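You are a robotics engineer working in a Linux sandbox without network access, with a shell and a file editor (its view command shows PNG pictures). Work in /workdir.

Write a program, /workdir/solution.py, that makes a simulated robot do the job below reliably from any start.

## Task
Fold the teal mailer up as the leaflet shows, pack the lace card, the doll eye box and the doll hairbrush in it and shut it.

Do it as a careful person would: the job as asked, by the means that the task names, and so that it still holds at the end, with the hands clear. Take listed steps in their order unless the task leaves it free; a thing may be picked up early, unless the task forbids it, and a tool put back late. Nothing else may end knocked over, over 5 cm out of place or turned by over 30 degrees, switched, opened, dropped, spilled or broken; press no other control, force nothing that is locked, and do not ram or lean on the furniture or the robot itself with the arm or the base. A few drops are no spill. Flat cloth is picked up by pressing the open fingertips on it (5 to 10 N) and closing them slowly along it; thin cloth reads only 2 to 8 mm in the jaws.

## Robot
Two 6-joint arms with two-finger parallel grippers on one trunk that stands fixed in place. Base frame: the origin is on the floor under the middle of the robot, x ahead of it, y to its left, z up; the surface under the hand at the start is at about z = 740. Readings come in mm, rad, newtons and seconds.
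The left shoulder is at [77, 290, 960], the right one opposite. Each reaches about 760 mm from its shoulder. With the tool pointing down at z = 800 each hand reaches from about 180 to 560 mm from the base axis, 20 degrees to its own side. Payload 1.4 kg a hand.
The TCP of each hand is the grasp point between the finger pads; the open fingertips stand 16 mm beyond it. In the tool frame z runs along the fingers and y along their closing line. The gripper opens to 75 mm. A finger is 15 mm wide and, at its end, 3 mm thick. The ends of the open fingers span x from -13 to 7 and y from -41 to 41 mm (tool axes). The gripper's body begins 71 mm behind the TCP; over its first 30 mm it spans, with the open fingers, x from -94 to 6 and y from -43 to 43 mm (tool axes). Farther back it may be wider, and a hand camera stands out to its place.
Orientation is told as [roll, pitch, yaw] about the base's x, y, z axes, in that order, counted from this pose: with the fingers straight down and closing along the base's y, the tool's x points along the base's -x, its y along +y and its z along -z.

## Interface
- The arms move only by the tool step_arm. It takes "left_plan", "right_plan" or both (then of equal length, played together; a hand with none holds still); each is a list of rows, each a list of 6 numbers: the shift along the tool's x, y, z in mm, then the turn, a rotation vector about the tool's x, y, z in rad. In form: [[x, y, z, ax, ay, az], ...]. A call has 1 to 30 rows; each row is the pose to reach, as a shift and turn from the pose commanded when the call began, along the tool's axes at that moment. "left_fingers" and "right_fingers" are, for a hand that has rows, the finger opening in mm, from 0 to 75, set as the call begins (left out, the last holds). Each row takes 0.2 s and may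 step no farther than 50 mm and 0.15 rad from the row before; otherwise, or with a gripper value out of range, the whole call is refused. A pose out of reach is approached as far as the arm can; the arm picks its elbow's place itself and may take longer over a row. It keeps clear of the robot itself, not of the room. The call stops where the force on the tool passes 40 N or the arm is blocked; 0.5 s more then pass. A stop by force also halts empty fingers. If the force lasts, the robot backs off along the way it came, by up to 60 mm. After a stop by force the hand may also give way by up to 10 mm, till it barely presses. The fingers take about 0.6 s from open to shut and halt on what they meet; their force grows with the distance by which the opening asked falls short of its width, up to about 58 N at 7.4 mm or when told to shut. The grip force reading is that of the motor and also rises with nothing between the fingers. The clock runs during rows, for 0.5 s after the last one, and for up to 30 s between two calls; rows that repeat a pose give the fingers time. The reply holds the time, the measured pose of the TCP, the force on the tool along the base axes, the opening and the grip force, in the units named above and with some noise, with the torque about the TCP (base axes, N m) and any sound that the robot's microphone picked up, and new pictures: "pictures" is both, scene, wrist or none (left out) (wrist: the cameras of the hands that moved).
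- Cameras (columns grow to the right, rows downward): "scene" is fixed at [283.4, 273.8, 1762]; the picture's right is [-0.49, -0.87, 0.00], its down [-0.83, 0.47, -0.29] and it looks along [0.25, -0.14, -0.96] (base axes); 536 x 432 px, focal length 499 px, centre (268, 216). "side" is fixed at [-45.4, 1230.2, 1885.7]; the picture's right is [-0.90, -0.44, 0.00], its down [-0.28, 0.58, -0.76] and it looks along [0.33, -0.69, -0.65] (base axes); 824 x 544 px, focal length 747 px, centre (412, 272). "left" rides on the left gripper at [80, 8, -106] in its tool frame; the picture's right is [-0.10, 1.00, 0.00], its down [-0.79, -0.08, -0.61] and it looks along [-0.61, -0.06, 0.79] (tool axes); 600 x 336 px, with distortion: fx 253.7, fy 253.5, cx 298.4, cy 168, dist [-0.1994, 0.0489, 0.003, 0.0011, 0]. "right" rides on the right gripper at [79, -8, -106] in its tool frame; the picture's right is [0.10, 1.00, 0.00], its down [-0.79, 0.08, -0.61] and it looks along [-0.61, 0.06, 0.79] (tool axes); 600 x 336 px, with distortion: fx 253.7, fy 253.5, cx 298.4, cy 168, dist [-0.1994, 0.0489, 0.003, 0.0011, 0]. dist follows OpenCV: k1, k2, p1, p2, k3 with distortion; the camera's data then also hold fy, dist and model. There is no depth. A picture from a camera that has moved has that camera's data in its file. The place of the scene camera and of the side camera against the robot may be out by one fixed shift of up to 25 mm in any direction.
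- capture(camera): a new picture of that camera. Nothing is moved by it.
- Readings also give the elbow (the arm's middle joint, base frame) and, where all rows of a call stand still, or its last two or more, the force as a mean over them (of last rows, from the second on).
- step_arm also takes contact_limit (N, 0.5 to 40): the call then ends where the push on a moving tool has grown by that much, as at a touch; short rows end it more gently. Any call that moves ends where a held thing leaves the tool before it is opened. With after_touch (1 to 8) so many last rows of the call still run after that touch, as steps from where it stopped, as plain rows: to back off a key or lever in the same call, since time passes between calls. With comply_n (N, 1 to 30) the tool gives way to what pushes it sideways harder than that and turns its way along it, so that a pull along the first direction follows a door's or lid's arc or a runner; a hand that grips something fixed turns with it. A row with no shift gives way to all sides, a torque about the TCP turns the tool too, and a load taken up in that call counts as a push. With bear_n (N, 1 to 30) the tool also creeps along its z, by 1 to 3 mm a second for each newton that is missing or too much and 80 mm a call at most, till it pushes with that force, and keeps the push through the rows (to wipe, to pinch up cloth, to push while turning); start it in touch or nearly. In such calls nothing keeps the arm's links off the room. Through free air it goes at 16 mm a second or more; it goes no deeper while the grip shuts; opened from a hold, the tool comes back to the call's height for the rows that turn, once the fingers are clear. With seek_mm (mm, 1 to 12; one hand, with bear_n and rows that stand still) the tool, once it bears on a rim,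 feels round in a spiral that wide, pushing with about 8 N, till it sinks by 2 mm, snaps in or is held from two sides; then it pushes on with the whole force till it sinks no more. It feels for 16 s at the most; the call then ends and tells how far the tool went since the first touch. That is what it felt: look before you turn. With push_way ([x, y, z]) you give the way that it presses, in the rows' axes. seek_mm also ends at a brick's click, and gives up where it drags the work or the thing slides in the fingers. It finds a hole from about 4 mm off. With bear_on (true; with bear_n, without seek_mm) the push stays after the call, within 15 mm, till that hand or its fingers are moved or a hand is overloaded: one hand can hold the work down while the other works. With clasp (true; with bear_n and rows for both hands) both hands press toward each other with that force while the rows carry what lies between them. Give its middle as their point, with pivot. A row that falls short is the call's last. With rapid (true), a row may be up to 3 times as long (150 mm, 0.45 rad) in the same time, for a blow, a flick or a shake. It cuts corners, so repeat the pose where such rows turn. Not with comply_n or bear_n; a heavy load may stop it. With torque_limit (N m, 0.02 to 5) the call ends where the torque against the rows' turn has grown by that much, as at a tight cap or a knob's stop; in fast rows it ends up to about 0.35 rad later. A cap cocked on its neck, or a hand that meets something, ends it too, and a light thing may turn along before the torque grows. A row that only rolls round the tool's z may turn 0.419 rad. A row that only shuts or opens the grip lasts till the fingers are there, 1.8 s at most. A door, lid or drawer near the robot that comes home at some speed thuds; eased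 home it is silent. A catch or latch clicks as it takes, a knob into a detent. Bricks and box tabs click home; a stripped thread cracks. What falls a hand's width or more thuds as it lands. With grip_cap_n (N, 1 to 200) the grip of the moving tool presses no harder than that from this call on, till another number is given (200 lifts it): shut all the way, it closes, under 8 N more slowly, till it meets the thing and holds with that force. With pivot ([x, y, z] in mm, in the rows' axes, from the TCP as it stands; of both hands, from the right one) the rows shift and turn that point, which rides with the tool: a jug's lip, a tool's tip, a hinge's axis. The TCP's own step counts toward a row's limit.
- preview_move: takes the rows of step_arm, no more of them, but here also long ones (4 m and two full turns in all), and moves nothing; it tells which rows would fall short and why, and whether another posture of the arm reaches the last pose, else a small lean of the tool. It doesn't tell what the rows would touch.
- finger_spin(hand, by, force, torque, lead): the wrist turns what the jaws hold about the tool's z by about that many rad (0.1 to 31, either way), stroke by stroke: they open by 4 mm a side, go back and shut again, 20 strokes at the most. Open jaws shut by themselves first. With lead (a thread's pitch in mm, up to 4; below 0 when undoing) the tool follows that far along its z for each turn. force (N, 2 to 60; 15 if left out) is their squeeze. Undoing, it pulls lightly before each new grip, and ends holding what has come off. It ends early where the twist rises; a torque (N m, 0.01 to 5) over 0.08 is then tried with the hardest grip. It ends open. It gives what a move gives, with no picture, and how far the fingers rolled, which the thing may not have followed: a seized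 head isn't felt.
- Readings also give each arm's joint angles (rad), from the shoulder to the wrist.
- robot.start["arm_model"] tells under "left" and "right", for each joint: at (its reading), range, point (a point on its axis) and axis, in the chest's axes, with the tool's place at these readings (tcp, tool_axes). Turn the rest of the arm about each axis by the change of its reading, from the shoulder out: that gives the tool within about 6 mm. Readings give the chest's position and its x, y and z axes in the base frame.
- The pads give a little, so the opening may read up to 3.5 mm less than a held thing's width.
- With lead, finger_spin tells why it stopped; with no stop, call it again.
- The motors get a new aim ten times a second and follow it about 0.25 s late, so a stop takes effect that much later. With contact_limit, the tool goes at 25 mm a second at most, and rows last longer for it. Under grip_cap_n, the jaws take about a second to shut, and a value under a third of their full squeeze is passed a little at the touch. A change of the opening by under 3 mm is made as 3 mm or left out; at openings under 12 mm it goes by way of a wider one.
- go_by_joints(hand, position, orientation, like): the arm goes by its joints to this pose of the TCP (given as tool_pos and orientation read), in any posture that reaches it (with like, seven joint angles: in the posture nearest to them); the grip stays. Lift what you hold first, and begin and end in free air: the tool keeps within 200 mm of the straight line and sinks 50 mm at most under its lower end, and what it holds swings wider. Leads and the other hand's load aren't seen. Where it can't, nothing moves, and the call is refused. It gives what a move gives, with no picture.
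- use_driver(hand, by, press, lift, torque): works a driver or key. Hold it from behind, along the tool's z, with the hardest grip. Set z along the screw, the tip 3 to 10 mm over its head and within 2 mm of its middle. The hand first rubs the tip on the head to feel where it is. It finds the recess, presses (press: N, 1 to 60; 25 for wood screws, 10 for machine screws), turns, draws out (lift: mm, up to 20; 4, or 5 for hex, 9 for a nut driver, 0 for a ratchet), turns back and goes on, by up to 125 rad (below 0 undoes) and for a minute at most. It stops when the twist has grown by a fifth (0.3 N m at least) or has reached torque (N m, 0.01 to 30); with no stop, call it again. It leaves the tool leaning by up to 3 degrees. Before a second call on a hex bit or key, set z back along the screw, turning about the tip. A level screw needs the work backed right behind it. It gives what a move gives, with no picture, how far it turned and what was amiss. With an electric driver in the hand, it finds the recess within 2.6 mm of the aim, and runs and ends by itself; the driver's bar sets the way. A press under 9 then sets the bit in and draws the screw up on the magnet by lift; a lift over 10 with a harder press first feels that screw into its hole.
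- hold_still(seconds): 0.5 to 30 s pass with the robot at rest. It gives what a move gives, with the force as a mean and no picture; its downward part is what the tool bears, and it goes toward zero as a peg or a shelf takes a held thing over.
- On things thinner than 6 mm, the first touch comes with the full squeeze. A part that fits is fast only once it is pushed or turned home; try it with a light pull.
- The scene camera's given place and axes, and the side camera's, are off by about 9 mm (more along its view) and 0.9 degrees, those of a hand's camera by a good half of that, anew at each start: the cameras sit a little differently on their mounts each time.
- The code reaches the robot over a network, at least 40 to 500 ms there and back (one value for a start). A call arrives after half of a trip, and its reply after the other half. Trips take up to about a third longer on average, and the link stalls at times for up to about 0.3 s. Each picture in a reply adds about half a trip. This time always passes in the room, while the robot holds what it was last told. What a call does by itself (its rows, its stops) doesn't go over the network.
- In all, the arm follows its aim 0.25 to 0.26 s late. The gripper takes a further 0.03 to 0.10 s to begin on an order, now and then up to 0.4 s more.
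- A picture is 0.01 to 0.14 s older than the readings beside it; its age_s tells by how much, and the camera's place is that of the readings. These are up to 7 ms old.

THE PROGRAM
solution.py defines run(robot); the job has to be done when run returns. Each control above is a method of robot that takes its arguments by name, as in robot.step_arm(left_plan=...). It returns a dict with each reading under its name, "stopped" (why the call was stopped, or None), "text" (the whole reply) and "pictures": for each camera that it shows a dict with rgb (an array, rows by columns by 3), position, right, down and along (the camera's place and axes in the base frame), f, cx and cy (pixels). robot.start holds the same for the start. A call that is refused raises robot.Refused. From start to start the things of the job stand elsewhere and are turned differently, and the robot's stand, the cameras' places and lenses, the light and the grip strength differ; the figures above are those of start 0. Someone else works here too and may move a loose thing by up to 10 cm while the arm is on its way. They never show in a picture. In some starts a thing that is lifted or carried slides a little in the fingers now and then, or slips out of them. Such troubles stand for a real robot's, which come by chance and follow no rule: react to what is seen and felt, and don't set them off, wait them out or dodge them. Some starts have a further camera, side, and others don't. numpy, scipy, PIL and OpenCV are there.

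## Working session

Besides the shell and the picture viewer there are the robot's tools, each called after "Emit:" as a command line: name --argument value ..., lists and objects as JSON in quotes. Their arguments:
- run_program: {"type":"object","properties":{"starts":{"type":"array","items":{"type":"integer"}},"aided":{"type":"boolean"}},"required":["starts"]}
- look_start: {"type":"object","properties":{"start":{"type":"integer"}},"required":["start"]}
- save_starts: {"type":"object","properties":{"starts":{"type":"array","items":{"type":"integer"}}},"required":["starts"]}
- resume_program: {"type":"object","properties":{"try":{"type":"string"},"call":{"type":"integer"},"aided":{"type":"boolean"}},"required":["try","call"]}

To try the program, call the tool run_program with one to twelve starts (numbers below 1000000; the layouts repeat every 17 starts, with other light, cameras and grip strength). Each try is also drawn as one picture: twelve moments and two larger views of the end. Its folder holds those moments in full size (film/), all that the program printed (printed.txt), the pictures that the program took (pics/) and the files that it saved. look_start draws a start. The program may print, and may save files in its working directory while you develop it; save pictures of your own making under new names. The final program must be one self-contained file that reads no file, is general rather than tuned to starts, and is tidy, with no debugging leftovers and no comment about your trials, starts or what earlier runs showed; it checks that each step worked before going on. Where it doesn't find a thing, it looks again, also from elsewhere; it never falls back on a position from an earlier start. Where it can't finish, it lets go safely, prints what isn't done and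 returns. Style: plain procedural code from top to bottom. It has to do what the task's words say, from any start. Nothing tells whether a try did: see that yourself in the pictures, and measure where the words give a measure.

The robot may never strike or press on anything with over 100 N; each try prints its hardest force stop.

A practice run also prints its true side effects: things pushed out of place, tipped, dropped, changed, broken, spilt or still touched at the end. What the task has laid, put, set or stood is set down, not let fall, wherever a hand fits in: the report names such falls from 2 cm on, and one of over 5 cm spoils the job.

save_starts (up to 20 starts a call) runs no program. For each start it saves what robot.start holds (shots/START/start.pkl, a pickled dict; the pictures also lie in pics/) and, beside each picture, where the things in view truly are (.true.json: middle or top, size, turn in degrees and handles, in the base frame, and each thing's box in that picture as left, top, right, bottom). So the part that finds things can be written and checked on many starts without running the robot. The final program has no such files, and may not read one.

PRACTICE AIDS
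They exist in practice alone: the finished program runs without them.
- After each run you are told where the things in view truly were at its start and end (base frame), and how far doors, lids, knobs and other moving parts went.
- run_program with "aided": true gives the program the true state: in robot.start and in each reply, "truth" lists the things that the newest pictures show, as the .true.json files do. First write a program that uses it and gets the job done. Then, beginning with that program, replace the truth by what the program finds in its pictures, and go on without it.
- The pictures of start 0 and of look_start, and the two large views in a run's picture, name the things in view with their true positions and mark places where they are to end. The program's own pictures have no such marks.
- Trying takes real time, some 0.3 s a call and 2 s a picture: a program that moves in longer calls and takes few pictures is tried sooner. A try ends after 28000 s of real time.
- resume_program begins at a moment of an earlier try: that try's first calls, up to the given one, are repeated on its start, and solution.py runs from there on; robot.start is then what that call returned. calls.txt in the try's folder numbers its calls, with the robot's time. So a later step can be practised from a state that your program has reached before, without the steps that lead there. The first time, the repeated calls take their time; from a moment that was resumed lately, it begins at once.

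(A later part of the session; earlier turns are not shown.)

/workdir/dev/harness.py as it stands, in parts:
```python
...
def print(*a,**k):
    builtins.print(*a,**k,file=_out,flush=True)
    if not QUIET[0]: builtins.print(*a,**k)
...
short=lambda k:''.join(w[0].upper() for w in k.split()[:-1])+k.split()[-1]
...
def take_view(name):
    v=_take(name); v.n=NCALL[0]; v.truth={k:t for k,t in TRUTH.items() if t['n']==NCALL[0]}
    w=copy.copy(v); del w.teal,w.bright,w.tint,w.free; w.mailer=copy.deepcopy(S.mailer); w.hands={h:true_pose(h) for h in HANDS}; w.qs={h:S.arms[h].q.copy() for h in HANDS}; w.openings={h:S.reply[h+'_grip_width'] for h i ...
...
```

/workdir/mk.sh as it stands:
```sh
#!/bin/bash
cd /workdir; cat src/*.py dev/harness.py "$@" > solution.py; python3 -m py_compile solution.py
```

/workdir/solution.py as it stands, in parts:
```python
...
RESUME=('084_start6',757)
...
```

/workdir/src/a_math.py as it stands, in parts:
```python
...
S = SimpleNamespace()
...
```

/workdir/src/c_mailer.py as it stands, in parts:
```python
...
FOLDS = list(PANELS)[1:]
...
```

Emit:
resume_program --try "084_start6" --call 757 --aided true

```text
start 6: the program ran to its end; ended at 1569 s after 39 calls; force stops 0; side effects: none; picture: runs/085_start6/film.png
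truly, at the start (base frame, mm): teal mailer middle [356.0, 173.0, 741.0], turned -100.0 degrees; lace card middle [530.0, -49.0, 748.0], turned 79.0 degrees; teal mailer inside top [360.0, 172.0, 743.0], turned -100.0 degrees; doll eye box middle [437.0, -75.0, 748.0], turned -10.0 degrees; doll hairbrush middle [514.0, -159.0, 748.0], turned 29.0 degrees; teal mailer front wall middle [259.0, 190.0, 741.0], turned to 0.0 degrees (shut 90.0, open 0.0); teal mailer left outer wall middle [379.0, 306.0, 741.0], turned to 0.0 degrees (shut 90.0, open 0.0); teal mailer left front ear middle [282.0, 311.0, 741.0], turned to -0.0 degrees (shut 90.0, open 0.0); pinned hair strip middle [285.0, -546.0, 756.0], turned 0.0 degrees; teal mailer left wall top middle [386.0, 345.0, 741.0], turned to 0.0 degrees (shut 90.0, open 0.0); teal mailer back wall middle [452.0, 156.0, 741.0], turned to -0.0 degrees (shut 90.0, open 0.0); pinned hair strip middle [341.0, -546.0, 756.0], turned 0.0 degrees; teal mailer left back ear middle [472.0, 277.0, 741.0], turned to 0.0 degrees (shut 90.0, open 0.0); teal mailer right front ear middle [239.0, 69.0, 741.0], turned to -0.0 degrees (shut 90.0, open 0.0); teal mailer left inner wall middle [393.0, 384.0, 741.0], turned to 0.0 degrees (shut 90.0, open 0.0); pinned hair strip middle [397.0, -546.0, 756.0], turned 0.0 degrees
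truly, at the end (base frame, mm): teal mailer middle [390.0, 74.0, 741.0], turned -89.0 degrees; lace card middle [392.0, 114.0, 751.0], turned 2.0 degrees; teal mailer inside top [394.0, 74.0, 743.0], turned -89.0 degrees; doll eye box middle [392.0, 27.0, 751.0], turned -2.0 degrees; doll hairbrush middle [514.0, -159.0, 748.0], turned 29.0 degrees; teal mailer left lid wing middle [441.0, 187.0, 875.0], turned to 22.5 degrees (shut 90.0, open 0.0); teal mailer right lid wing middle [456.0, -39.0, 875.0], turned to 0.0 degrees (shut 90.0, open 0.0); teal mailer left wall top middle [387.0, 169.0, 815.0], turned to 86.9 degrees (shut 90.0, open 0.0); teal mailer right wall top middle [392.0, -21.0, 815.0], turned to 88.5 degrees (shut 90.0, open 0.0); teal mailer tuck flap middle [456.0, 75.0, 967.0], turned to -0.1 degrees (shut 90.0, open 0.0); teal mailer right front ear middle [358.0, -22.0, 777.0], turned to 89.5 degrees (shut 90.0, open 0.0); teal mailer left front ear middle [353.0, 168.0, 777.0], turned to 89.5 degrees (shut 90.0, open 0.0); teal mailer left outer wall middle [387.0, 172.0, 778.0], turned to 89.6 degrees (shut 90.0, open 0.0); teal mailer right outer wall middle [392.0, -25.0, 778.0], turned to 89.6 degrees (shut 90.0, open 0.0); teal mailer left inner wall middle [387.0, 165.0, 779.0], turned to 92.5 degrees (shut 90.0, open 0.0); teal mailer lid middle [454.0, 75.0, 874.0], turned to -0.8 degrees (shut 90.0, open 0.0)
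truly, parts that move: teal mailer front wall turns from 90 (shut) to 0 (open) degrees: 0 at the start, 0 to 143.9 on the way, 89.3 at the end; teal mailer left outer wall turns from 90 (shut) to 0 (open) degrees: 0 at the start, -0.1 to 92.4 on the way, 89.6 at the end; teal mailer left front ear turns from 90 (shut) to 0 (open) degrees: -0 at the start, -14.2 to 162.1 on the way, 89.5 at the end; teal mailer left wall top turns from 90 (shut) to 0 (open) degrees: 0 at the start, -0.5 to 90.2 on the way, 86.9 at the end; teal mailer back wall turns from 90 (shut) to 0 (open) degrees: -0 at the start, -0.1 to 146.2 on the way, 89.2 at the end; teal mailer left back ear turns from 90 (shut) to 0 (open) degrees: 0 at the start, -20.6 to 165.4 on the way, 89.5 at the end; teal mailer right front ear turns from 90 (shut) to 0 (open) degrees: -0 at the start, -19.6 to 161.8 on the way, 89.5 at the end; teal mailer left inner wall turns from 90 (shut) to 0 (open) degrees: 0 at the start, 0 to 135.6 on the way, 92.5 at the end
real 44 cpu 10 sim 1568.7
```

```bash
cd /workdir && cat runs/085_start6/out.txt; cat > dev/x.py <<'EOF'
EOF
./mk.sh dev/x.py
```

```text
  find  box:r84(-8 -1 1)
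  pick[777] c0.0 p29 t0 w41  box:r75(-8 4 7)
pack t1566 (383 73 1) off -7 -1 0 s97 front=90/89 back=89/89 LFear=86/90 LBear=85 Lwing=23/22 Louter=91/90 Ltop=90/87 Linner=90/92 RFear=86/90 RBear=87/90 Router=91/90 Rtop=95/88 Rinner=90/91 ck 796
real 44 cpu 10 sim 1568.7
```

```bash
cd /workdir && cat >> dev/harness.py <<'EOF'
_job=do_job
def do_job():
    _job(); n0=NCALL[0]
    for c in ('scene','left','right')+(('side',) if 'side' in S.robot.start.get('pictures',{}) or RESUME else ()):
        try: take_view(c)
        except Trouble: pass
    g=lambda k:(f"{TRUTH[k]['now']:.0f}"+('' if TRUTH[k]['n']>n0 else '?')) if k in TRUTH and 'now' in TRUTH[k] else '-'
    print('END',*[f'{short(k)}={g(k)}' for k in FOLDS])
EOF
./mk.sh dev/x.py
```

```text
(no output)
```

Emit:
run_program --starts '[1,3,8,0,2,5]' --aided true

```text
start 1: the program ran to its end; ended at 1522 s after 847 calls; force stops 1, the hardest at 46 N; side effects: none; picture: runs/086_start1/film.png
truly, at the start (base frame, mm): teal mailer middle [345.0, 260.0, 741.0], turned -66.0 degrees; lace card middle [525.0, -63.0, 748.0], turned 119.0 degrees; teal mailer inside top [349.0, 262.0, 743.0], turned -66.0 degrees; doll eye box middle [437.0, -122.0, 748.0], turned 161.0 degrees; doll hairbrush middle [600.0, -67.0, 748.0], turned 96.0 degrees; pinned hair strip middle [285.0, -496.0, 756.0], turned 0.0 degrees; pinned hair strip middle [341.0, -496.0, 756.0], turned 0.0 degrees; teal mailer back wall middle [435.0, 300.0, 741.0], turned to -0.0 degrees (shut 90.0, open 0.0); pinned hair strip middle [397.0, -496.0, 756.0], turned 0.0 degrees; teal mailer front wall middle [256.0, 221.0, 741.0], turned to 0.0 degrees (shut 90.0, open 0.0); teal mailer right outer wall middle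 [399.0, 137.0, 741.0], turned to -0.0 degrees (shut 90.0, open 0.0); teal mailer right back ear middle [483.0, 187.0, 741.0], turned to 0.0 degrees (shut 90.0, open 0.0); teal mailer left outer wall middle [291.0, 384.0, 741.0], turned to 0.0 degrees (shut 90.0, open 0.0); pinned hair strip middle [453.0, -496.0, 756.0], turned 0.0 degrees; teal mailer right front ear middle [306.0, 109.0, 741.0], turned to -0.0 degrees (shut 90.0, open 0.0); teal mailer left back ear middle [384.0, 412.0, 741.0], turned to 0.0 degrees (shut 90.0, open 0.0)
truly, at the end (base frame, mm): teal mailer middle [388.0, 116.0, 741.0], turned -100.0 degrees; lace card middle [517.0, -118.0, 748.0], turned -158.0 degrees; teal mailer inside top [392.0, 115.0, 743.0], turned -100.0 degrees; doll eye box middle [238.0, -109.0, 748.0], turned -98.0 degrees; doll hairbrush middle [503.0, -346.0, 748.0], turned -64.0 degrees; teal mailer right lid wing middle [466.0, -15.0, 869.0], turned to -1.3 degrees (shut 90.0, open 0.0); teal mailer left inner wall middle [409.0, 231.0, 833.0], turned to 68.5 degrees (shut 90.0, open 0.0); teal mailer left wall top middle [414.0, 255.0, 805.0], turned to 11.1 degrees (shut 90.0, open 0.0); teal mailer left lid wing middle [495.0, 210.0, 873.0], turned to 26.9 degrees (shut 90.0, open 0.0); teal mailer left front ear middle [364.0, 219.0, 782.0], turned to 85.1 degrees (shut 90.0, open 0.0); teal mailer tuck flap middle [513.0, 93.0, 958.0], turned to 0.2 degrees (shut 90.0, open 0.0); teal mailer right front ear middle [329.0, 28.0, 782.0], turned to 85.8 degrees (shut 90.0, open 0.0); teal mailer right back ear middle [415.0, 3.0, 782.0], turned to 66.3 degrees (shut 90.0, open 0.0); teal mailer left outer wall middle [410.0, 233.0, 772.0], turned to 55.3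 degrees (shut 90.0, open 0.0); teal mailer lid middle [486.0, 98.0, 869.0], turned to -0.6 degrees (shut 90.0, open 0.0); teal mailer left back ear middle [450.0, 203.0, 783.0], turned to 85.0 degrees (shut 90.0, open 0.0)
truly, parts that move: teal mailer back wall turns from 90 (shut) to 0 (open) degrees: -0 at the start, -0.1 to 145.6 on the way, 73.5 at the end; teal mailer front wall turns from 90 (shut) to 0 (open) degrees: 0 at the start, 0 to 143.1 on the way, 76.8 at the end; teal mailer right outer wall turns from 90 (shut) to 0 (open) degrees: -0 at the start, -0.1 to 0.2 on the way, 0 at the end; teal mailer right back ear turns from 90 (shut) to 0 (open) degrees: 0 at the start, -6.7 to 163.7 on the way, 66.3 at the end; teal mailer left outer wall turns from 90 (shut) to 0 (open) degrees: 0 at the start, -0.1 to 99.1 on the way, 55.3 at the end; teal mailer right front ear turns from 90 (shut) to 0 (open) degrees: -0 at the start, -16.8 to 165.8 on the way, 85.8 at the end; teal mailer left back ear turns from 90 (shut) to 0 (open) degrees: 0 at the start, -18.9 to 167 on the way, 85 at the end; teal mailer left inner wall turns from 90 (shut) to 0 (open) degrees: 0 at the start, 0 to 116.9 on the way, 68.5 at the end
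real 871 cpu 162 sim 1521.7

start 3: the program ran to its end; ended at 1780 s after 1017 calls; force stops 0; side effects: none; picture: runs/086_start3/film.png
truly, at the start (base frame, mm): teal mailer middle [411.0, 272.0, 741.0], turned -114.0 degrees; lace card middle [502.0, -104.0, 748.0], turned -152.0 degrees; teal mailer inside top [414.0, 271.0, 743.0], turned -114.0 degrees; doll eye box middle [338.0, -16.0, 748.0], turned 75.0 degrees; doll hairbrush middle [656.0, -59.0, 748.0], turned -79.0 degrees; pinned hair strip middle [391.0, -496.0, 756.0], turned 0.0 degrees; pinned hair strip middle [335.0, -496.0, 756.0], turned 0.0 degrees; pinned hair strip middle [447.0, -496.0, 756.0], turned 0.0 degrees; pinned hair strip middle [503.0, -496.0, 756.0], turned 0.0 degrees; teal mailer right front ear middle [273.0, 200.0, 741.0], turned to -0.0 degrees (shut 90.0, open 0.0); teal mailer right outer wall middle [356.0, 149.0, 741.0], turned to -0.0 degrees (shut 90.0, open 0.0); teal mailer right wall top middle [340.0, 113.0, 741.0], turned to 0.0 degrees (shut 90.0, open 0.0); teal mailer right inner wall middle [324.0, 77.0, 741.0], turned to 0.0 degrees (shut 90.0, open 0.0); pinned hair strip middle [559.0, -496.0, 756.0], turned 0.0 degrees; teal mailer front wall middle [321.0, 312.0, 741.0], turned to 0.0 degrees (shut 90.0, open 0.0); teal mailer right back ear middle [449.0, 121.0, 741.0], turned to 0.0 degrees (shut 90.0, open 0.0)
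truly, at the end (base frame, mm): teal mailer right wall top middle [377.0, -6.0, 815.0], turned to 83.9 degrees (shut 90.0, open 0.0); teal mailer left wall top middle [404.0, 182.0, 815.0], turned to 78.8 degrees (shut 90.0, open 0.0); teal mailer right lid wing middle [379.0, 2.0, 785.0], turned to 90.2 degrees (shut 90.0, open 0.0); teal mailer right outer wall middle [377.0, -9.0, 778.0], turned to 89.7 degrees (shut 90.0, open 0.0); teal mailer right inner wall middle [378.0, -2.0, 779.0], turned to 95.5 degrees (shut 90.0, open 0.0); teal mailer left lid wing middle [404.0, 173.0, 785.0], turned to 92.8 degrees (shut 90.0, open 0.0); teal mailer left outer wall middle [405.0, 186.0, 778.0], turned to 89.7 degrees (shut 90.0, open 0.0); teal mailer left inner wall middle [404.0, 179.0, 780.0], turned to 100.5 degrees (shut 90.0, open 0.0); teal mailer lid middle [391.0, 88.0, 812.0], turned to 91.2 degrees (shut 90.0, open 0.0); pinned hair strip middle [335.0, -208.0, 756.0], turned -180.0 degrees; teal mailer front wall middle [329.0, 97.0, 778.0], turned to 89.3 degrees (shut 90.0, open 0.0); pinned hair strip middle [391.0, -208.0, 756.0], turned -180.0 degrees; teal mailer back wall middle [451.0, 79.0, 778.0], turned to 91.0 degrees (shut 90.0, open 0.0); pinned hair strip middle [447.0, -208.0, 756.0], turned -180.0 degrees; pinned hair strip middle [503.0, -207.0, 756.0], turned -180.0 degrees; pinned hair strip middle [559.0, -207.0, 756.0], turned -180.0 degrees
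truly, parts that move: teal mailer right front ear turns from 90 (shut) to 0 (open) degrees: -0 at the start, -19.6 to 165.5 on the way, 89.6 at the end; teal mailer right outer wall turns from 90 (shut) to 0 (open) degrees: -0 at the start, -0.1 to 90.4 on the way, 89.7 at the end; teal mailer right wall top turns from 90 (shut) to 0 (open) degrees: 0 at the start, -1.8 to 88.6 on the way, 83.9 at the end; teal mailer right inner wall turns from 90 (shut) to 0 (open) degrees: 0 at the start, 0 to 139.3 on the way, 95.5 at the end; teal mailer front wall turns from 90 (shut) to 0 (open) degrees: 0 at the start, 0 to 143.9 on the way, 89.3 at the end; teal mailer right back ear turns from 90 (shut) to 0 (open) degrees: 0 at the start, -7.1 to 162.6 on the way, 89.6 at the end; teal mailer left front ear turns from 90 (shut) to 0 (open) degrees: -0 at the start, -14.4 to 167.6 on the way, 89.6 at the end; teal mailer left outer wall turns from 90 (shut) to 0 (open) degrees: 0 at the start, -0.1 to 92.1 on the way, 89.7 at the end
real 991 cpu 91 sim 1779.4

start 8: the program ran to its end; ended at 1995 s after 1152 calls; force stops 2, the hardest at 40 N; side effects: none; picture: runs/086_start8/film.png
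truly, at the start (base frame, mm): teal mailer middle [358.0, 182.0, 741.0], turned -101.0 degrees; lace card middle [587.0, -33.0, 748.0], turned 124.0 degrees; teal mailer inside top [362.0, 181.0, 743.0], turned -101.0 degrees; doll eye box middle [625.0, -129.0, 748.0], turned -101.0 degrees; doll hairbrush middle [439.0, -142.0, 748.0], turned 34.0 degrees; teal mailer front wall middle [262.0, 201.0, 741.0], turned to 0.0 degrees (shut 90.0, open 0.0); teal mailer left outer wall middle [385.0, 314.0, 741.0], turned to 0.0 degrees (shut 90.0, open 0.0); teal mailer back wall middle [454.0, 163.0, 741.0], turned to -0.0 degrees (shut 90.0, open 0.0); teal mailer left front ear middle [287.0, 321.0, 741.0], turned to -0.0 degrees (shut 90.0, open 0.0); teal mailer left wall top middle [392.0, 353.0, 741.0], turned to 0.0 degrees (shut 90.0, open 0.0); teal mailer left back ear middle [477.0, 283.0, 741.0], turned to 0.0 degrees (shut 90.0, open 0.0); teal mailer right outer wall middle [332.0, 50.0, 741.0], turned to 0.0 degrees (shut 90.0, open 0.0); teal mailer right front ear middle [239.0, 81.0, 741.0], turned to -0.0 degrees (shut 90.0, open 0.0); teal mailer right inner wall middle [316.0, -28.0, 741.0], turned to 0.0 degrees (shut 90.0, open 0.0); pinned hair strip middle [335.0, -258.0, 756.0], turned 180.0 degrees; teal mailer right back ear middle [429.0, 43.0, 741.0], turned to 0.0 degrees (shut 90.0, open 0.0)
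truly, at the end (base frame, mm): teal mailer right wall top middle [381.0, -15.0, 815.0], turned to 85.1 degrees (shut 90.0, open 0.0); teal mailer left wall top middle [405.0, 174.0, 815.0], turned to 81.3 degrees (shut 90.0, open 0.0); teal mailer right lid wing middle [384.0, -6.0, 785.0], turned to 91.4 degrees (shut 90.0, open 0.0); teal mailer right outer wall middle [381.0, -18.0, 778.0], turned to 89.6 degrees (shut 90.0, open 0.0); teal mailer right inner wall middle [382.0, -11.0, 779.0], turned to 94.3 degrees (shut 90.0, open 0.0); teal mailer left lid wing middle [405.0, 164.0, 785.0], turned to 94.3 degrees (shut 90.0, open 0.0); teal mailer left outer wall middle [405.0, 177.0, 778.0], turned to 89.7 degrees (shut 90.0, open 0.0); teal mailer left inner wall middle [404.0, 170.0, 780.0], turned to 98.1 degrees (shut 90.0, open 0.0); teal mailer lid middle [393.0, 80.0, 812.0], turned to 91.3 degrees (shut 90.0, open 0.0); teal mailer front wall middle [332.0, 87.0, 778.0], turned to 89.4 degrees (shut 90.0, open 0.0); teal mailer back wall middle [453.0, 72.0, 778.0], turned to 90.9 degrees (shut 90.0, open 0.0); pinned hair strip middle [335.0, -258.0, 756.0], turned 180.0 degrees; pinned hair strip middle [391.0, -258.0, 756.0], turned -180.0 degrees; pinned hair strip middle [447.0, -258.0, 756.0], turned -180.0 degrees; pinned hair strip middle [503.0, -258.0, 756.0], turned -180.0 degrees; pinned hair strip middle [559.0, -258.0, 756.0], turned -180.0 degrees
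truly, parts that move: teal mailer front wall turns from 90 (shut) to 0 (open) degrees: 0 at the start, 0 to 136.5 on the way, 89.4 at the end; teal mailer left outer wall turns from 90 (shut) to 0 (open) degrees: 0 at the start, -0.1 to 92.3 on the way, 89.7 at the end; teal mailer back wall turns from 90 (shut) to 0 (open) degrees: -0 at the start, -0.1 to 140.6 on the way, 90.9 at the end; teal mailer left front ear turns from 90 (shut) to 0 (open) degrees: -0 at the start, -3.2 to 170.3 on the way, 89.6 at the end; teal mailer left wall top turns from 90 (shut) to 0 (open) degrees: 0 at the start, -1.3 to 86.3 on the way, 81.3 at the end; teal mailer left back ear turns from 90 (shut) to 0 (open) degrees: 0 at the start, -8.9 to 166.5 on the way, 89.6 at the end; teal mailer right outer wall turns from 90 (shut) to 0 (open) degrees: 0 at the start, -0.1 to 90.4 on the way, 89.6 at the end; teal mailer right front ear turns from 90 (shut) to 0 (open) degrees: -0 at the start, -3.2 to 166.1 on the way, 89.6 at the end
real 1132 cpu 158 sim 1994.4

start 0: the program ran to its end; ended at 1860 s after 992 calls; force stops 0; side effects: none; picture: runs/086_start0/film.png
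truly, at the start (base frame, mm): teal mailer middle [423.0, 164.0, 741.0], turned -78.0 degrees; lace card middle [583.0, -103.0, 748.0], turned 105.0 degrees; teal mailer inside top [427.0, 165.0, 743.0], turned -78.0 degrees; doll eye box middle [426.0, -138.0, 748.0], turned 176.0 degrees; doll hairbrush middle [680.0, -109.0, 748.0], turned -172.0 degrees; teal mailer front wall middle [328.0, 143.0, 741.0], turned to 0.0 degrees (shut 90.0, open 0.0); teal mailer right front ear middle [356.0, 24.0, 741.0], turned to -0.0 degrees (shut 90.0, open 0.0); teal mailer left front ear middle [302.0, 263.0, 741.0], turned to -0.0 degrees (shut 90.0, open 0.0); teal mailer right outer wall middle [453.0, 33.0, 741.0], turned to -0.0 degrees (shut 90.0, open 0.0); pinned hair strip middle [385.0, -546.0, 756.0], turned 0.0 degrees; teal mailer right wall top middle [461.0, -6.0, 741.0], turned to 0.0 degrees (shut 90.0, open 0.0); teal mailer left outer wall middle [394.0, 296.0, 741.0], turned to 0.0 degrees (shut 90.0, open 0.0); pinned hair strip middle [441.0, -546.0, 756.0], turned 0.0 degrees; teal mailer back wall middle [519.0, 186.0, 741.0], turned to -0.0 degrees (shut 90.0, open 0.0); teal mailer right inner wall middle [470.0, -45.0, 741.0], turned to 0.0 degrees (shut 90.0, open 0.0); teal mailer left wall top middle [386.0, 335.0, 741.0], turned to 0.0 degrees (shut 90.0, open 0.0)
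truly, at the end (base frame, mm): teal mailer right wall top middle [376.0, -12.0, 815.0], turned to 85.4 degrees (shut 90.0, open 0.0); teal mailer left wall top middle [397.0, 177.0, 815.0], turned to 85.7 degrees (shut 90.0, open 0.0); teal mailer right lid wing middle [379.0, -2.0, 785.0], turned to 93.7 degrees (shut 90.0, open 0.0); teal mailer right outer wall middle [376.0, -15.0, 778.0], turned to 89.6 degrees (shut 90.0, open 0.0); teal mailer right inner wall middle [376.0, -8.0, 779.0], turned to 94.0 degrees (shut 90.0, open 0.0); teal mailer left lid wing middle [397.0, 167.0, 785.0], turned to 94.8 degrees (shut 90.0, open 0.0); teal mailer left outer wall middle [397.0, 180.0, 778.0], turned to 89.6 degrees (shut 90.0, open 0.0); teal mailer left inner wall middle [396.0, 173.0, 779.0], turned to 93.8 degrees (shut 90.0, open 0.0); teal mailer lid middle [387.0, 82.0, 812.0], turned to 91.3 degrees (shut 90.0, open 0.0); teal mailer front wall middle [325.0, 89.0, 778.0], turned to 89.4 degrees (shut 90.0, open 0.0); teal mailer back wall middle [447.0, 76.0, 778.0], turned to 90.9 degrees (shut 90.0, open 0.0); pinned hair strip middle [385.0, -258.0, 756.0], turned -180.0 degrees; pinned hair strip middle [441.0, -258.0, 756.0], turned -180.0 degrees; pinned hair strip middle [497.0, -257.0, 756.0], turned -180.0 degrees; pinned hair strip middle [553.0, -257.0, 756.0], turned -180.0 degrees; pinned hair strip middle [609.0, -257.0, 756.0], turned -180.0 degrees
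truly, parts that move: teal mailer front wall turns from 90 (shut) to 0 (open) degrees: 0 at the start, -0.3 to 144 on the way, 89.4 at the end; teal mailer right front ear turns from 90 (shut) to 0 (open) degrees: -0 at the start, -19.8 to 167.7 on the way, 89.6 at the end; teal mailer left front ear turns from 90 (shut) to 0 (open) degrees: -0 at the start, -14.6 to 168.2 on the way, 89.6 at the end; teal mailer right outer wall turns from 90 (shut) to 0 (open) degrees: -0 at the start, -0.1 to 90.4 on the way, 89.6 at the end; teal mailer right wall top turns from 90 (shut) to 0 (open) degrees: 0 at the start, -1.6 to 90.3 on the way, 85.4 at the end; teal mailer left outer wall turns from 90 (shut) to 0 (open) degrees: 0 at the start, -0.1 to 92.2 on the way, 89.6 at the end; teal mailer back wall turns from 90 (shut) to 0 (open) degrees: -0 at the start, -0.1 to 146 on the way, 90.9 at the end; teal mailer right inner wall turns from 90 (shut) to 0 (open) degrees: 0 at the start, 0 to 136.2 on the way, 94 at the end
real 998 cpu 86 sim 1858.2

start 2: the program ran to its end; ended at 1338 s after 622 calls; force stops 1, the hardest at 40 N; side effects: mailer right dust is still touched; mailer right roll is still touched; mailer right inner is still touched; mailer left side is still touched; mailer left inner is still touched; picture: runs/086_start2/film.png
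truly, at the start (base frame, mm): teal mailer middle [395.0, 256.0, 741.0], turned -108.0 degrees; lace card middle [441.0, -95.0, 748.0], turned -62.0 degrees; teal mailer inside top [398.0, 254.0, 743.0], turned -108.0 degrees; doll eye box middle [340.0, -52.0, 748.0], turned -15.0 degrees; doll hairbrush middle [452.0, -4.0, 748.0], turned -174.0 degrees; pinned hair strip middle [391.0, -496.0, 756.0], turned 0.0 degrees; pinned hair strip middle [335.0, -496.0, 756.0], turned 0.0 degrees; pinned hair strip middle [447.0, -496.0, 756.0], turned 0.0 degrees; teal mailer front wall middle [302.0, 286.0, 741.0], turned to 0.0 degrees (shut 90.0, open 0.0); teal mailer right outer wall middle [353.0, 127.0, 741.0], turned to -0.0 degrees (shut 90.0, open 0.0); pinned hair strip middle [503.0, -496.0, 756.0], turned 0.0 degrees; teal mailer right front ear middle [265.0, 169.0, 741.0], turned to -0.0 degrees (shut 90.0, open 0.0); teal mailer back wall middle [488.0, 225.0, 741.0], turned to -0.0 degrees (shut 90.0, open 0.0); teal mailer right wall top middle [341.0, 89.0, 741.0], turned to 0.0 degrees (shut 90.0, open 0.0); teal mailer right back ear middle [449.0, 109.0, 741.0], turned to 0.0 degrees (shut 90.0, open 0.0); pinned hair strip middle [559.0, -496.0, 756.0], turned 0.0 degrees
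truly, at the end (base frame, mm): teal mailer middle [216.0, 392.0, 940.0], turned -177.0 degrees; lace card middle [550.0, -345.0, 748.0], turned 141.0 degrees; teal mailer inside top [217.0, 389.0, 938.0], turned -177.0 degrees; doll eye box middle [552.0, -108.0, 748.0], turned 21.0 degrees; doll hairbrush middle [275.0, -124.0, 748.0], turned -79.0 degrees; teal mailer left inner wall middle [297.0, 364.0, 993.0], turned to 121.1 degrees (shut 90.0, open 0.0); teal mailer left outer wall middle [303.0, 367.0, 993.0], turned to 90.4 degrees (shut 90.0, open 0.0); teal mailer left wall top middle [294.0, 336.0, 1013.0], turned to 58.4 degrees (shut 90.0, open 0.0); teal mailer left front ear middle [289.0, 388.0, 1022.0], turned to 90.0 degrees (shut 90.0, open 0.0); teal mailer left back ear middle [311.0, 342.0, 963.0], turned to 90.0 degrees (shut 90.0, open 0.0); teal mailer tuck flap middle [219.0, 144.0, 965.0], turned to -1.3 degrees (shut 90.0, open 0.0); teal mailer front wall middle [192.0, 403.0, 1011.0], turned to 82.0 degrees (shut 90.0, open 0.0); teal mailer back wall middle [229.0, 323.0, 911.0], turned to 82.0 degrees (shut 90.0, open 0.0); teal mailer left lid wing middle [326.0, 241.0, 988.0], turned to 23.0 degrees (shut 90.0, open 0.0); teal mailer lid middle [223.0, 234.0, 943.0], turned to -13.7 degrees (shut 90.0, open 0.0); teal mailer right inner wall middle [136.0, 303.0, 981.0], turned to 19.7 degrees (shut 90.0, open 0.0)
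truly, parts that move: teal mailer front wall turns from 90 (shut) to 0 (open) degrees: 0 at the start, 0 to 144.1 on the way, 82 at the end; teal mailer right outer wall turns from 90 (shut) to 0 (open) degrees: -0 at the start, -0.1 to 7.2 on the way, -0.1 at the end; teal mailer right front ear turns from 90 (shut) to 0 (open) degrees: -0 at the start, -19.9 to 162.8 on the way, 156.8 at the end; teal mailer back wall turns from 90 (shut) to 0 (open) degrees: -0 at the start, -0.1 to 146 on the way, 82 at the end; teal mailer right wall top turns from 90 (shut) to 0 (open) degrees: 0 at the start, -1.5 to 3.4 on the way, -0 at the end; teal mailer right back ear turns from 90 (shut) to 0 (open) degrees: 0 at the start, -8.1 to 162 on the way, 82.3 at the end; teal mailer left front ear turns from 90 (shut) to 0 (open) degrees: -0 at the start, -15.4 to 167.1 on the way, 90 at the end; teal mailer left outer wall turns from 90 (shut) to 0 (open) degrees: 0 at the start, -0.1 to 91.9 on the way, 90.4 at the end
real 815 cpu 146 sim 1336.2

start 5: the program ran to its end; ended at 1706 s after 1002 calls; force stops 1, the hardest at 40 N; side effects: none; picture: runs/086_start5/film.png
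truly, at the start (base frame, mm): teal mailer middle [386.0, 19.0, 741.0], turned -92.0 degrees; lace card middle [515.0, -240.0, 748.0], turned 31.0 degrees; teal mailer inside top [390.0, 19.0, 743.0], turned -92.0 degrees; doll eye box middle [673.0, -175.0, 748.0], turned -64.0 degrees; doll hairbrush middle [595.0, -211.0, 748.0], turned -94.0 degrees; teal mailer front wall middle [288.0, 23.0, 741.0], turned to 0.0 degrees (shut 90.0, open 0.0); teal mailer left front ear middle [293.0, 145.0, 741.0], turned to -0.0 degrees (shut 90.0, open 0.0); teal mailer right front ear middle [285.0, -100.0, 741.0], turned to -0.0 degrees (shut 90.0, open 0.0); teal mailer left outer wall middle [391.0, 154.0, 741.0], turned to 0.0 degrees (shut 90.0, open 0.0); teal mailer right outer wall middle [381.0, -116.0, 741.0], turned to -0.0 degrees (shut 90.0, open 0.0); teal mailer left wall top middle [392.0, 194.0, 741.0], turned to 0.0 degrees (shut 90.0, open 0.0); pinned hair strip middle [335.0, -358.0, 756.0], turned 180.0 degrees; teal mailer back wall middle [484.0, 15.0, 741.0], turned to -0.0 degrees (shut 90.0, open 0.0); pinned hair strip middle [335.0, -646.0, 756.0], turned 0.0 degrees; teal mailer right wall top middle [379.0, -156.0, 741.0], turned to 0.0 degrees (shut 90.0, open 0.0); teal mailer left inner wall middle [393.0, 233.0, 741.0], turned to 0.0 degrees (shut 90.0, open 0.0)
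truly, at the end (base frame, mm): teal mailer right wall top middle [384.0, -16.0, 815.0], turned to 86.1 degrees (shut 90.0, open 0.0); teal mailer left wall top middle [410.0, 173.0, 815.0], turned to 79.1 degrees (shut 90.0, open 0.0); teal mailer right lid wing middle [386.0, -8.0, 785.0], turned to 89.3 degrees (shut 90.0, open 0.0); teal mailer right outer wall middle [383.0, -19.0, 778.0], turned to 89.6 degrees (shut 90.0, open 0.0); teal mailer right inner wall middle [384.0, -12.0, 779.0], turned to 93.3 degrees (shut 90.0, open 0.0); teal mailer left lid wing middle [410.0, 163.0, 785.0], turned to 93.4 degrees (shut 90.0, open 0.0); teal mailer left outer wall middle [410.0, 176.0, 778.0], turned to 89.7 degrees (shut 90.0, open 0.0); teal mailer left inner wall middle [409.0, 169.0, 780.0], turned to 100.2 degrees (shut 90.0, open 0.0); teal mailer lid middle [397.0, 78.0, 812.0], turned to 91.3 degrees (shut 90.0, open 0.0); teal mailer front wall middle [335.0, 87.0, 778.0], turned to 89.4 degrees (shut 90.0, open 0.0); teal mailer back wall middle [457.0, 70.0, 778.0], turned to 90.9 degrees (shut 90.0, open 0.0); pinned hair strip middle [335.0, -358.0, 756.0], turned 180.0 degrees; pinned hair strip middle [391.0, -358.0, 756.0], turned -180.0 degrees; pinned hair strip middle [447.0, -358.0, 756.0], turned -180.0 degrees; pinned hair strip middle [503.0, -358.0, 756.0], turned -180.0 degrees; pinned hair strip middle [559.0, -358.0, 756.0], turned -180.0 degrees
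truly, parts that move: teal mailer front wall turns from 90 (shut) to 0 (open) degrees: 0 at the start, 0 to 141.1 on the way, 89.4 at the end; teal mailer left front ear turns from 90 (shut) to 0 (open) degrees: -0 at the start, -11.6 to 169.7 on the way, 89.6 at the end; teal mailer right front ear turns from 90 (shut) to 0 (open) degrees: -0 at the start, -11.6 to 165.9 on the way, 89.6 at the end; teal mailer left outer wall turns from 90 (shut) to 0 (open) degrees: 0 at the start, -0.1 to 92.4 on the way, 89.7 at the end; teal mailer right outer wall turns from 90 (shut) to 0 (open) degrees: -0 at the start, -0.1 to 90.4 on the way, 89.6 at the end; teal mailer left wall top turns from 90 (shut) to 0 (open) degrees: 0 at the start, -1 to 83.9 on the way, 79.1 at the end; teal mailer back wall turns from 90 (shut) to 0 (open) degrees: -0 at the start, -0.1 to 145.7 on the way, 90.9 at the end; teal mailer right wall top turns from 90 (shut) to 0 (open) degrees: 0 at the start, -1.9 to 89.7 on the way, 86.1 at the end
real 968 cpu 85 sim 1705.3
```

```bash
cd /workdir; for s in 1 2; do echo == $s; cut -c1-230 runs/086_start$s/out.txt | sed -n '/fold_ear\|ear=/,$p' | tail -42; done
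```

```text
== 1
fold t632 (351 102 4) off 1 -0 -0 s89 back=81/81 LBear=0/-7 RBear=-0/-7 lift_b~6 bend_b~8 ck 362
slide_bla t667 (394 120 1) off 0 -0 0 s98 LBear=-0/-7 RBear=-1/-7 ck 380
fold t724 (403 117 -0) off 0 -0 -0 s97 front=78/77 LBear=-0/-7 RBear=-1/-7 rub_up~19 fold_f~7 ck 417
slide_bla t754 (386 116 -0) off -0 -0 -0 s95 LBear=-1/-7 RBear=-1/-7 ck 435
fold t816 (386 116 -0) off -0 -0 -0 s96 LBear=-1/-7 RFear=85/86 RBear=-1/-7 fold_e~6 ck 463
fold t869 (386 116 -0) off -0 0 -0 s98 back=67/67 LBear=-1/-7 RBear=83/84 fold_e~5 ck 492
fold t928 (386 116 -0) off -0 0 -0 s97 LFear=84/85 LBear=-1/-6 fold_e~7 ck 520
fold t980 (386 116 -0) off -0 0 -0 s97 LBear=84/85 fold_e~4 ck 548
fold_side t986 (386 116 -0) off 0 -0 -0 s98 LFear=83/85 LBear=84/85 ck 555
  at 594 ['fold_side', 'pull_walls_up', 'guide', 'guide'] Backing off: the right fingers are held up
fold t1063 (377 110 -9) off 1 -0 -1 s94 front=78/76 Louter=51/51 Ltop=10/1 Linner=54/61 RBear=82/66 raise_~5 pull_w~32 ck 607
  sure 609 26 35
slide_bla t1106 (394 115 -2) off 0 -0 -0 s95 Ltop=10/1 Linner=53/60 RBear=80/66 ck 626
STOPPED 660 stopped in row 2 (left hand): the force on the tool passed its limit at 46 N (the readings are from after the stop); the commanded pose is now the measured one
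  at 660 ['fold_side', 'latch_side', 'guide', 'guide', 'follow', 'send'] Backing off: stopped in row 2 (left hand): the force on the tool passed its limit at 46 N (the readings are from after the stop); the commanded pose is now t
fold t1193 (402 102 -1) off 0 -0 -0 s53,20,8,8,94 back=74/74 LFear=99/85 LBear=99/85 Louter=56/56 Ltop=10/2 Linner=55/61 RBear=65/66 raise_~11 pull_w~16 latch_~37 ck 681
slide_bla t1244 (390 120 -1) off 1 -0 -0 s95 LFear=98/85 LBear=97/85 Ltop=10/2 Linner=55/60 ck 700
  at 736 ['fold_side', 'latch_side'] Backing off: the left inner wall is jammed
fold t1318 (395 114 -9) off 0 -1 -0 s90 LFear=98/85 Louter=55/57 Ltop=31/11 Linner=73/69 raise_~5 pull_w~8 latch_~24 ck 749
slide_bla t1350 (394 115 -10) off 1 -0 -1 s91 LFear=98/85 Ltop=30/11 Linner=75/69 ck 762
slide_bla t1379 (392 115 -10) off 1 -0 0 s91 LFear=97/85 Ltop=29/11 Linner=77/68 ck 775
slide_bla t1408 (391 115 -10) off 1 0 -0 s91 LFear=96/85 Ltop=28/11 Linner=78/68 ck 788
slide_bla t1437 (389 116 -11) off 1 -0 -1 s89 LFear=96/85 Ltop=27/11 Linner=79/68 ck 801
slide_bla t1462 (389 115 -11) off 1 -1 -1 s91 LFear=95/85 LBear=94/85 Ltop=25/11 Linner=80/68 ck 814
slide_bla t1487 (389 115 -11) off 1 -1 -1 s91 LFear=95/85 LBear=94/85 Ltop=24/11 Linner=81/68 ck 827
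slide_bla t1512 (389 116 -11) off 1 -0 -1 s91 LFear=95/85 LBear=94/85 Ltop=23/11 Linner=83/68 ck 840
  at 840 ['fold_side', 'hold_floor', 'slide_blank'] Backing off: the blank would not slide to its place
fold t1518 (389 115 -11) off 1 -1 -1 s95 LFear=95/85 LBear=93/85 Louter=54/55 Ltop=21/11 Linner=62/68 ck 847
  at 847 ['do_job', 'do_job', 'fold'] Backing off: the mailer's left outer would not fold
Not finished: the mailer's left outer would not fold
real 871 cpu 162 sim 1521.7
== 2
fold t754 (355 101 5) off -12 0 -0 s86 back=83/82 LBear=0/-8 RBear=-0/-8 lift_b~6 bend_b~10 ck 362
slide_bla t808 (389 116 1) off -12 1 0 s94 LBear=-0/-8 RBear=-0/-8 ck 382
fold t880 (394 115 -0) off -11 1 -0 s90 front=82/81 LBear=-0/-8 RFear=-0/-6 RBear=-1/-8 rub_up~13 fold_f~6 ck 420
fold t947 (393 114 -0) off -12 0 -0 s93 LBear=-0/-8 RFear=87/88 RBear=-1/-8 fold_e~7 ck 449
fold t1010 (393 115 -0) off -12 1 -0 s95 LBear=-0/-8 RBear=85/86 fold_e~5 ck 477
fold t1072 (393 114 -0) off -12 0 -0 s95 LFear=87/90 LBear=-1/-8 fold_e~10 ck 504
fold t1134 (393 114 -0) off -12 -0 -0 s97 LBear=87/88 fold_e~4 ck 532
fold_side t1143 (394 114 -0) off -11 -0 -0 s98 LFear=88/90 LBear=86/88 ck 539
STOPPED 596 stopped in row 5 (right hand): the force on the tool passed its limit at 40 N (the readings are from after the stop); the commanded pose is now the measured one
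  at 596 ['fold_side', 'latch_side', 'press', 'follow', 'send'] Backing off: stopped in row 5 (right hand): the force on the tool passed its limit at 40 N (the readings are from after the stop); the commanded pose is now the measu
fold t1336 (189 221 -82) off -27 -171 5 TILT55 s1,11,6,10,21,24,2,14,27,30,27,8 front=70/82 back=83/82 lid=-4/-14 LFear=110/90 LBear=16/90 Lwing=126/23 Louter=48/90 Ltop=65/58 Linner=80/121 RFear=125/157 RBear=50/82 Rwing=107/-13 
Not finished: the mailer could not be made out
real 815 cpu 146 sim 1336.2
```

```bash
cd /workdir && for s in 3 8 0 5; do echo == $s; grep -v "^slide_bla\|^  find\|^clear_way\|^  pick\|^hold_for" runs/086_start$s/out.txt | cut -c1-200 | sed -n '/front=/,$p' | grep -v "fold_e~[0-9] ck"; done
```

```text
== 3
fold t354 (379 110 0) off 4 -2 0 s92 front=16/17 ck 201
fold t388 (379 110 1) off 4 -2 1 s92 Linner=22/22 ck 222
fold t421 (379 110 1) off 4 -2 -0 s92 Lwing=29/28 ck 241
fold t526 (361 104 4) off 4 -2 0 s81 back=82/81 LBear=-0/-7 RBear=-0/-7 lift_b~5 bend_b~9 ck 305
fold t633 (397 118 0) off 4 -2 0 s93 front=80/78 LBear=-0/-7 RFear=-0/-6 RBear=-1/-7 rub_up~9 fold_f~4 ck 362
fold_side t862 (397 118 0) off 4 -2 0 s96 LFear=87/88 LBear=84/85 ck 481
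  SOUND 535 heard: click, click
fold t978 (400 122 -1) off 5 -2 -0 s95 front=91/90 back=87/88 LBear=84/90 Louter=91/90 Ltop=91/83 Linner=90/96 raise_~6 pull_w~5 latch_~8 releas~23 ck 557
fold_side t986 (399 122 -1) off 4 -2 -0 s94 LBear=84/90 Ltop=91/83 Linner=90/96 RFear=85/86 RBear=83/84 ck 564
  SOUND 611 heard: click, click
fold t1091 (401 123 -2) off 4 -2 0 s95 Ltop=91/83 Linner=90/97 RBear=83/90 Router=90/90 Rtop=90/88 Rinner=90/92 raise_~6 latch_~5 ck 627
slide_box t1130 (386 73 -0) off 4 -2 -0 s94 Ltop=91/83 Linner=90/97 RBear=83/90 ck 652
pack t1173 (386 73 -0) off 4 -2 -0 s94 Ltop=91/83 Linner=90/97 RBear=83/90 Rtop=91/86 ck 673
pack t1253 (386 75 -1) off 4 -2 -0 s97 LBear=84/90 Ltop=91/83 Linner=90/97 Rtop=92/86 ck 707
pack t1314 (384 72 0) off 4 -2 0 s93 Ltop=91/83 Linner=90/97 Rtop=93/86 ck 734
pack t1358 (385 72 0) off 5 -2 0 s93 Ltop=92/83 Linner=90/97 Rtop=93/86 ck 756
pack t1423 (390 75 0) off 5 -2 0 s95 Ltop=92/83 Linner=90/97 RBear=84/90 Rtop=94/86 ck 785
fold t1513 (396 85 -6) off 5 -2 -0 s95 Lwing=94/93 Ltop=92/82 Linner=90/97 RBear=84/90 Rtop=95/85 fold_w~4 ck 842
fold t1603 (398 85 -5) off 4 -2 -0 s97 Ltop=92/81 Linner=90/99 Rwing=92/90 Rtop=96/84 fold_w~5 ck 902
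fold t1690 (399 87 -7) off 5 -2 0 s98 tuck=68/67 Ltop=92/79 Linner=90/100 Rtop=96/84 Rinner=90/95 bend_t~6 ck 958
shut_lid t1755 (395 86 -8) off 4 -2 -0 s98 lid=83/83 tuck=97/96 Ltop=92/79 Linner=90/100 Rtop=96/84 Rinner=90/96 lead_c~9 ck 996
fold t1776 (395 86 -8) off 4 -2 -0 s99 lid=85 Ltop=92/79 Linner=90/100 Rtop=97/84 Rinner=89/96 press_~5 ck 1013
END front=89 back=91 lid=91 tuck=88? LFear=90 LBear=90? Lwing=93 Louter=90 Ltop=79 Linner=100 RFear=90 RBear=90 Rwing=90 Router=90 Rtop=84 Rinner=96
real 991 cpu 91 sim 1779.4
== 8
fold t339 (377 110 -0) off -3 5 -0 s94 front=17/17 ck 207
fold t371 (377 109 -0) off -4 5 -0 s94 Linner=18/20 ck 226
fold t405 (377 108 -0) off -2 5 -0 s94 Lwing=28/27 ck 247
fold t508 (318 94 18) off -2 5 0 s14,76,10,76 back=78/78 lift_b~7 bend_b~18 ck 311
  sure 313 71 105
fold t733 (411 109 -3) off -3 6 0 s98 front=72/71 rub_up~23 fold_f~23 ck 431
fold t827 (384 120 0) off -4 6 0 s97 front=65/64 RFear=89/86 fold_e~10 ck 477
STOPPED 512 stopped in row 7 (left hand): the force on the tool passed its limit at 40 N (the readings are from after the stop); the commanded pose is now the measured one
  at 512 ['fold_ear', 'follow', 'send'] Backing off: stopped in row 7 (left hand): the force on the tool passed its limit at 40 N (the readings are from after the stop); the commanded pose is now the 
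fold t929 (384 120 0) off -4 6 0 s98 LFear=1/1 ck 525
STOPPED 532 stopped in row 7 (left hand): the force on the tool passed its limit at 40 N (the readings are from after the stop); the commanded pose is now the measured one
  at 532 ['fold_ear', 'follow', 'send'] Backing off: stopped in row 7 (left hand): the force on the tool passed its limit at 40 N (the readings are from after the stop); the commanded pose is now the 
fold t976 (384 120 0) off -4 6 0 s97 LFear=2/1 ck 545
  at 553 ['fold_ear', 'sweep', 'guide', 'guide'] Backing off: the left fingers are held up
fold t1023 (384 120 0) off -4 6 0 s98 LFear=1/1 fold_e~24 ck 564
fold t1082 (384 120 0) off -4 6 0 s97 LFear=88/88 fold_e~24 ck 592
fold_side t1142 (384 120 0) off -4 5 0 s98 LFear=87/88 LBear=83/85 ck 627
  SOUND 699 heard: click, click
  at 704 ['fold_side', 'release_ears', 'guide', 'guide'] Backing off: the right fingers are held up
fold t1283 (382 121 -1) off -4 4 1 s95 front=91/90 back=88/88 LBear=84/90 Lwing=21/20 Louter=91/90 Ltop=91/85 Linner=90/94 raise_~5 pull_w~3 latch_~5 releas~29 ck 719
fold_side t1291 (382 121 -1) off -4 4 1 s95 LBear=84/90 Ltop=91/85 RFear=86/86 RBear=83/84 ck 726
  SOUND 765 heard: click, click
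fold t1380 (383 122 -2) off -3 5 0 s94 Ltop=91/85 RBear=82/90 Router=90/90 Rtop=96/89 Rinner=90/91 raise_~5 latch_~4 ck 781
slide_box t1416 (386 73 0) off -3 5 0 s95 Ltop=91/85 RBear=83/90 Rtop=96/87 ck 806
pack t1474 (386 76 -1) off -3 5 0 s97 Ltop=91/85 RBear=82/90 Rtop=97/87 ck 831
pack t1520 (386 76 -1) off -3 5 0 s96 Ltop=91/85 RBear=83/90 Rtop=97/87 ck 857
pack t1593 (384 73 1) off -4 5 0 s95 Ltop=91/85 RBear=84/90 Rtop=97/87 ck 889
pack t1657 (385 73 1) off -3 5 0 s95 Ltop=91/85 RBear=84/90 Rtop=98/87 ck 921
fold t1745 (391 84 -5) off -3 5 1 s94 Lwing=95/95 Ltop=91/85 RBear=83/90 Rtop=98/86 Rinner=88/93 fold_w~5 ck 979
fold t1828 (401 83 -5) off -2 5 1 s98 Ltop=91/83 Linner=90/96 Rwing=92/92 Rtop=98/85 Rinner=88/94 fold_w~5 ck 1037
fold t1912 (391 85 -6) off -3 5 0 s96 tuck=68/67 Ltop=91/81 Linner=90/98 Rtop=99/85 Rinner=87/94 bend_t~6 ck 1093
shut_lid t1971 (389 84 -7) off -3 5 0 s96 lid=81/80 tuck=97/98 Ltop=91/81 Linner=90/98 Rtop=99/85 Rinner=87/94 lead_c~5 ck 1131
fold t1991 (390 85 -7) off -3 5 0 s95 lid=85 Ltop=91/81 Linner=90/98 Rtop=99/85 Rinner=87/94 press_~5 ck 1148
END front=89 back=91 lid=91 tuck=88? LFear=90 LBear=90? Lwing=94 Louter=90 Ltop=81 Linner=98 RFear=90 RBear=90 Rwing=91 Router=90 Rtop=85 Rinner=94
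real 1132 cpu 158 sim 1994.4
== 0
fold t365 (380 112 1) off 7 -1 -0 s91 front=16/16 ck 196
fold t399 (380 112 1) off 7 -1 -0 s91 Linner=22/22 ck 215
fold t437 (380 111 1) off 7 -1 -0 s90 Lwing=27/27 ck 236
fold t552 (362 105 5) off 7 0 0 s82 back=82/82 LBear=0/-8 RBear=-0/-8 lift_b~4 bend_b~9 ck 300
  sure 307 72 100
fold t666 (394 118 1) off 7 -0 -0 s91 front=80/80 LBear=0/-8 RFear=0/-6 RBear=-1/-8 rub_up~5 fold_f~6 ck 357
fold_side t910 (395 117 1) off 8 -1 -0 s96 LFear=88/89 LBear=87/86 ck 476
  SOUND 529 heard: click, click
fold t1036 (398 120 -1) off 8 -1 0 s94 front=91/90 back=87/88 Louter=91/90 Ltop=90/89 Linner=90/90 raise_~5 pull_w~2 latch_~7 releas~16 ck 552
fold_side t1046 (397 120 -1) off 7 -1 0 s94 RFear=86/88 RBear=84/85 ck 559
  SOUND 596 heard: click, click
fold t1141 (399 120 -1) off 7 -1 -0 s92 RBear=84/90 Router=90/90 Rtop=96/89 Rinner=90/90 raise_~5 latch_~6 ck 611
slide_box t1178 (386 74 -0) off 8 -1 -0 s92 RBear=83/90 Rtop=97/88 ck 632
pack t1233 (386 74 -0) off 8 -1 -0 s91 RBear=84/90 Rtop=97/88 ck 660
pack t1302 (385 76 -1) off 7 0 -0 s94 RBear=84/90 Rtop=97/88 ck 690
pack t1364 (384 73 -0) off 7 -1 -0 s92 RBear=84/90 Rtop=98/88 ck 715
pack t1419 (384 73 -0) off 7 -1 -0 s92 RBear=84/90 Rtop=98/88 ck 740
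pack t1485 (388 75 -1) off 7 -1 0 s93 Rtop=98/88 ck 767
fold t1583 (398 82 -6) off 7 -1 -0 s92 Lwing=95/95 RBear=84/90 Rtop=99/87 Rinner=87/93 fold_w~5 ck 824
fold t1674 (397 85 -6) off 7 -0 0 s93 RFear=85/90 Rwing=95/94 Rtop=99/86 Rinner=87/94 fold_w~6 ck 880
fold t1764 (396 82 -6) off 8 -1 -1 s94 tuck=63/63 Ltop=91/86 Rtop=100/86 Rinner=87/94 bend_t~5 ck 933
shut_lid t1830 (394 82 -6) off 8 -1 -0 s98 lid=79/78 tuck=99/100 Ltop=91/86 Rtop=100/85 Rinner=86/94 lead_c~8 ck 971
fold t1854 (394 82 -6) off 8 -1 -0 s99 lid=85/91 Ltop=92/86 RFear=85/90 Rtop=100/85 Rinner=86/94 press_~6 ck 988
END front=89 back=91 lid=91 tuck=88? LFear=90 LBear=90 Lwing=95 Louter=90 Ltop=86 Linner=94 RFear=90 RBear=90 Rwing=94 Router=90 Rtop=85 Rinner=94
real 998 cpu 86 sim 1858.2
== 5
fold t250 (380 107 -2) off -5 4 0 s98 front=16/15 ck 157
fold t285 (381 105 -2) off -4 5 0 s98 Linner=19/20 ck 178
fold t319 (381 103 -2) off -4 5 0 s99 Lwing=13/12 ck 199
fold t453 (359 110 3) off -5 5 0 s90 back=82/81 LBear=0/-7 Lwing=22/21 RBear=-0/-7 lift_b~9 bend_b~11 ck 281
  sure 283 71 96
fold t545 (406 114 1) off -5 5 0 s95 front=76/75 LBear=-0/-6 RBear=-0/-7 rub_up~22 fold_f~11 ck 336
  sure 441 141 194
fold_side t816 (383 115 1) off -5 4 0 s97 LFear=87/88 LBear=84/85 ck 475
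  sure 477 125 169
STOPPED 529 stopped in row 2 (left hand): the force on the tool passed its limit at 40 N (the readings are from after the stop); the commanded pose is now the measured one
  SOUND 529 heard: click, click
  at 529 ['fold_side', 'latch_side', 'press', 'follow', 'send'] Backing off: stopped in row 2 (left hand): the force on the tool passed its limit at 40 N (the readings are from after the stop); the co
fold t919 (382 122 1) off -4 4 -0 s85 front=89/87 back=87/88 LBear=83/90 Louter=90/90 Ltop=91/84 Linner=90/96 RFear=83/76 RBear=81/76 raise_~6 pull_w~4 latch_~6 ck 544
fold_side t927 (382 122 1) off -4 4 -0 s88 LFear=84/90 LBear=82/90 Ltop=91/84 Linner=90/96 RFear=73/76 RBear=75/76 ck 551
  SOUND 637 heard: click, click
fold t1119 (385 122 -0) off -5 3 -0 s86 Ltop=93/83 Linner=90/96 Router=91/90 Rtop=91/89 Rinner=90/90 raise_~6 latch_~6 ck 653
slide_box t1155 (387 75 -0) off -4 5 1 s88 Ltop=94/83 Linner=90/96 ck 677
pack t1209 (386 78 -1) off -5 4 1 s91 LFear=85/90 LBear=84/90 Ltop=94/83 Linner=90/96 ck 700
pack t1254 (386 78 -1) off -5 4 1 s90 LBear=83/90 Ltop=95/83 Linner=90/96 ck 721
pack t1317 (384 75 1) off -4 4 -0 s89 Ltop=95/83 Linner=90/96 ck 749
pack t1378 (388 76 1) off -5 4 1 s88 Ltop=96/83 Linner=90/96 ck 779
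fold t1462 (397 85 -6) off -4 4 1 s93 LFear=84/90 Lwing=94/94 Ltop=96/82 Rtop=92/87 fold_w~5 ck 834
fold t1545 (395 86 -6) off -4 5 -0 s96 LFear=84/90 Ltop=97/81 Linner=90/99 Rwing=89/90 Rtop=93/86 fold_w~5 ck 893
fold t1622 (395 83 -6) off -4 4 1 s97 tuck=66/65 Ltop=97/79 Linner=90/100 Rtop=93/86 bend_t~5 ck 943
shut_lid t1682 (392 83 -8) off -5 4 0 s97 lid=84/85 tuck=94/94 Ltop=97/79 Linner=89/100 Rtop=93/86 lead_c~9 ck 981
fold t1702 (392 83 -8) off -5 5 0 s97 lid=85 Ltop=97/79 Linner=89/100 Rtop=93/86 press_~7 ck 998
END front=89 back=91 lid=91 tuck=88? LFear=90 LBear=90? Lwing=93 Louter=90 Ltop=79 Linner=100 RFear=90 RBear=90 Rwing=89 Router=90 Rtop=86 Rinner=93
real 968 cpu 85 sim 1705.3
```

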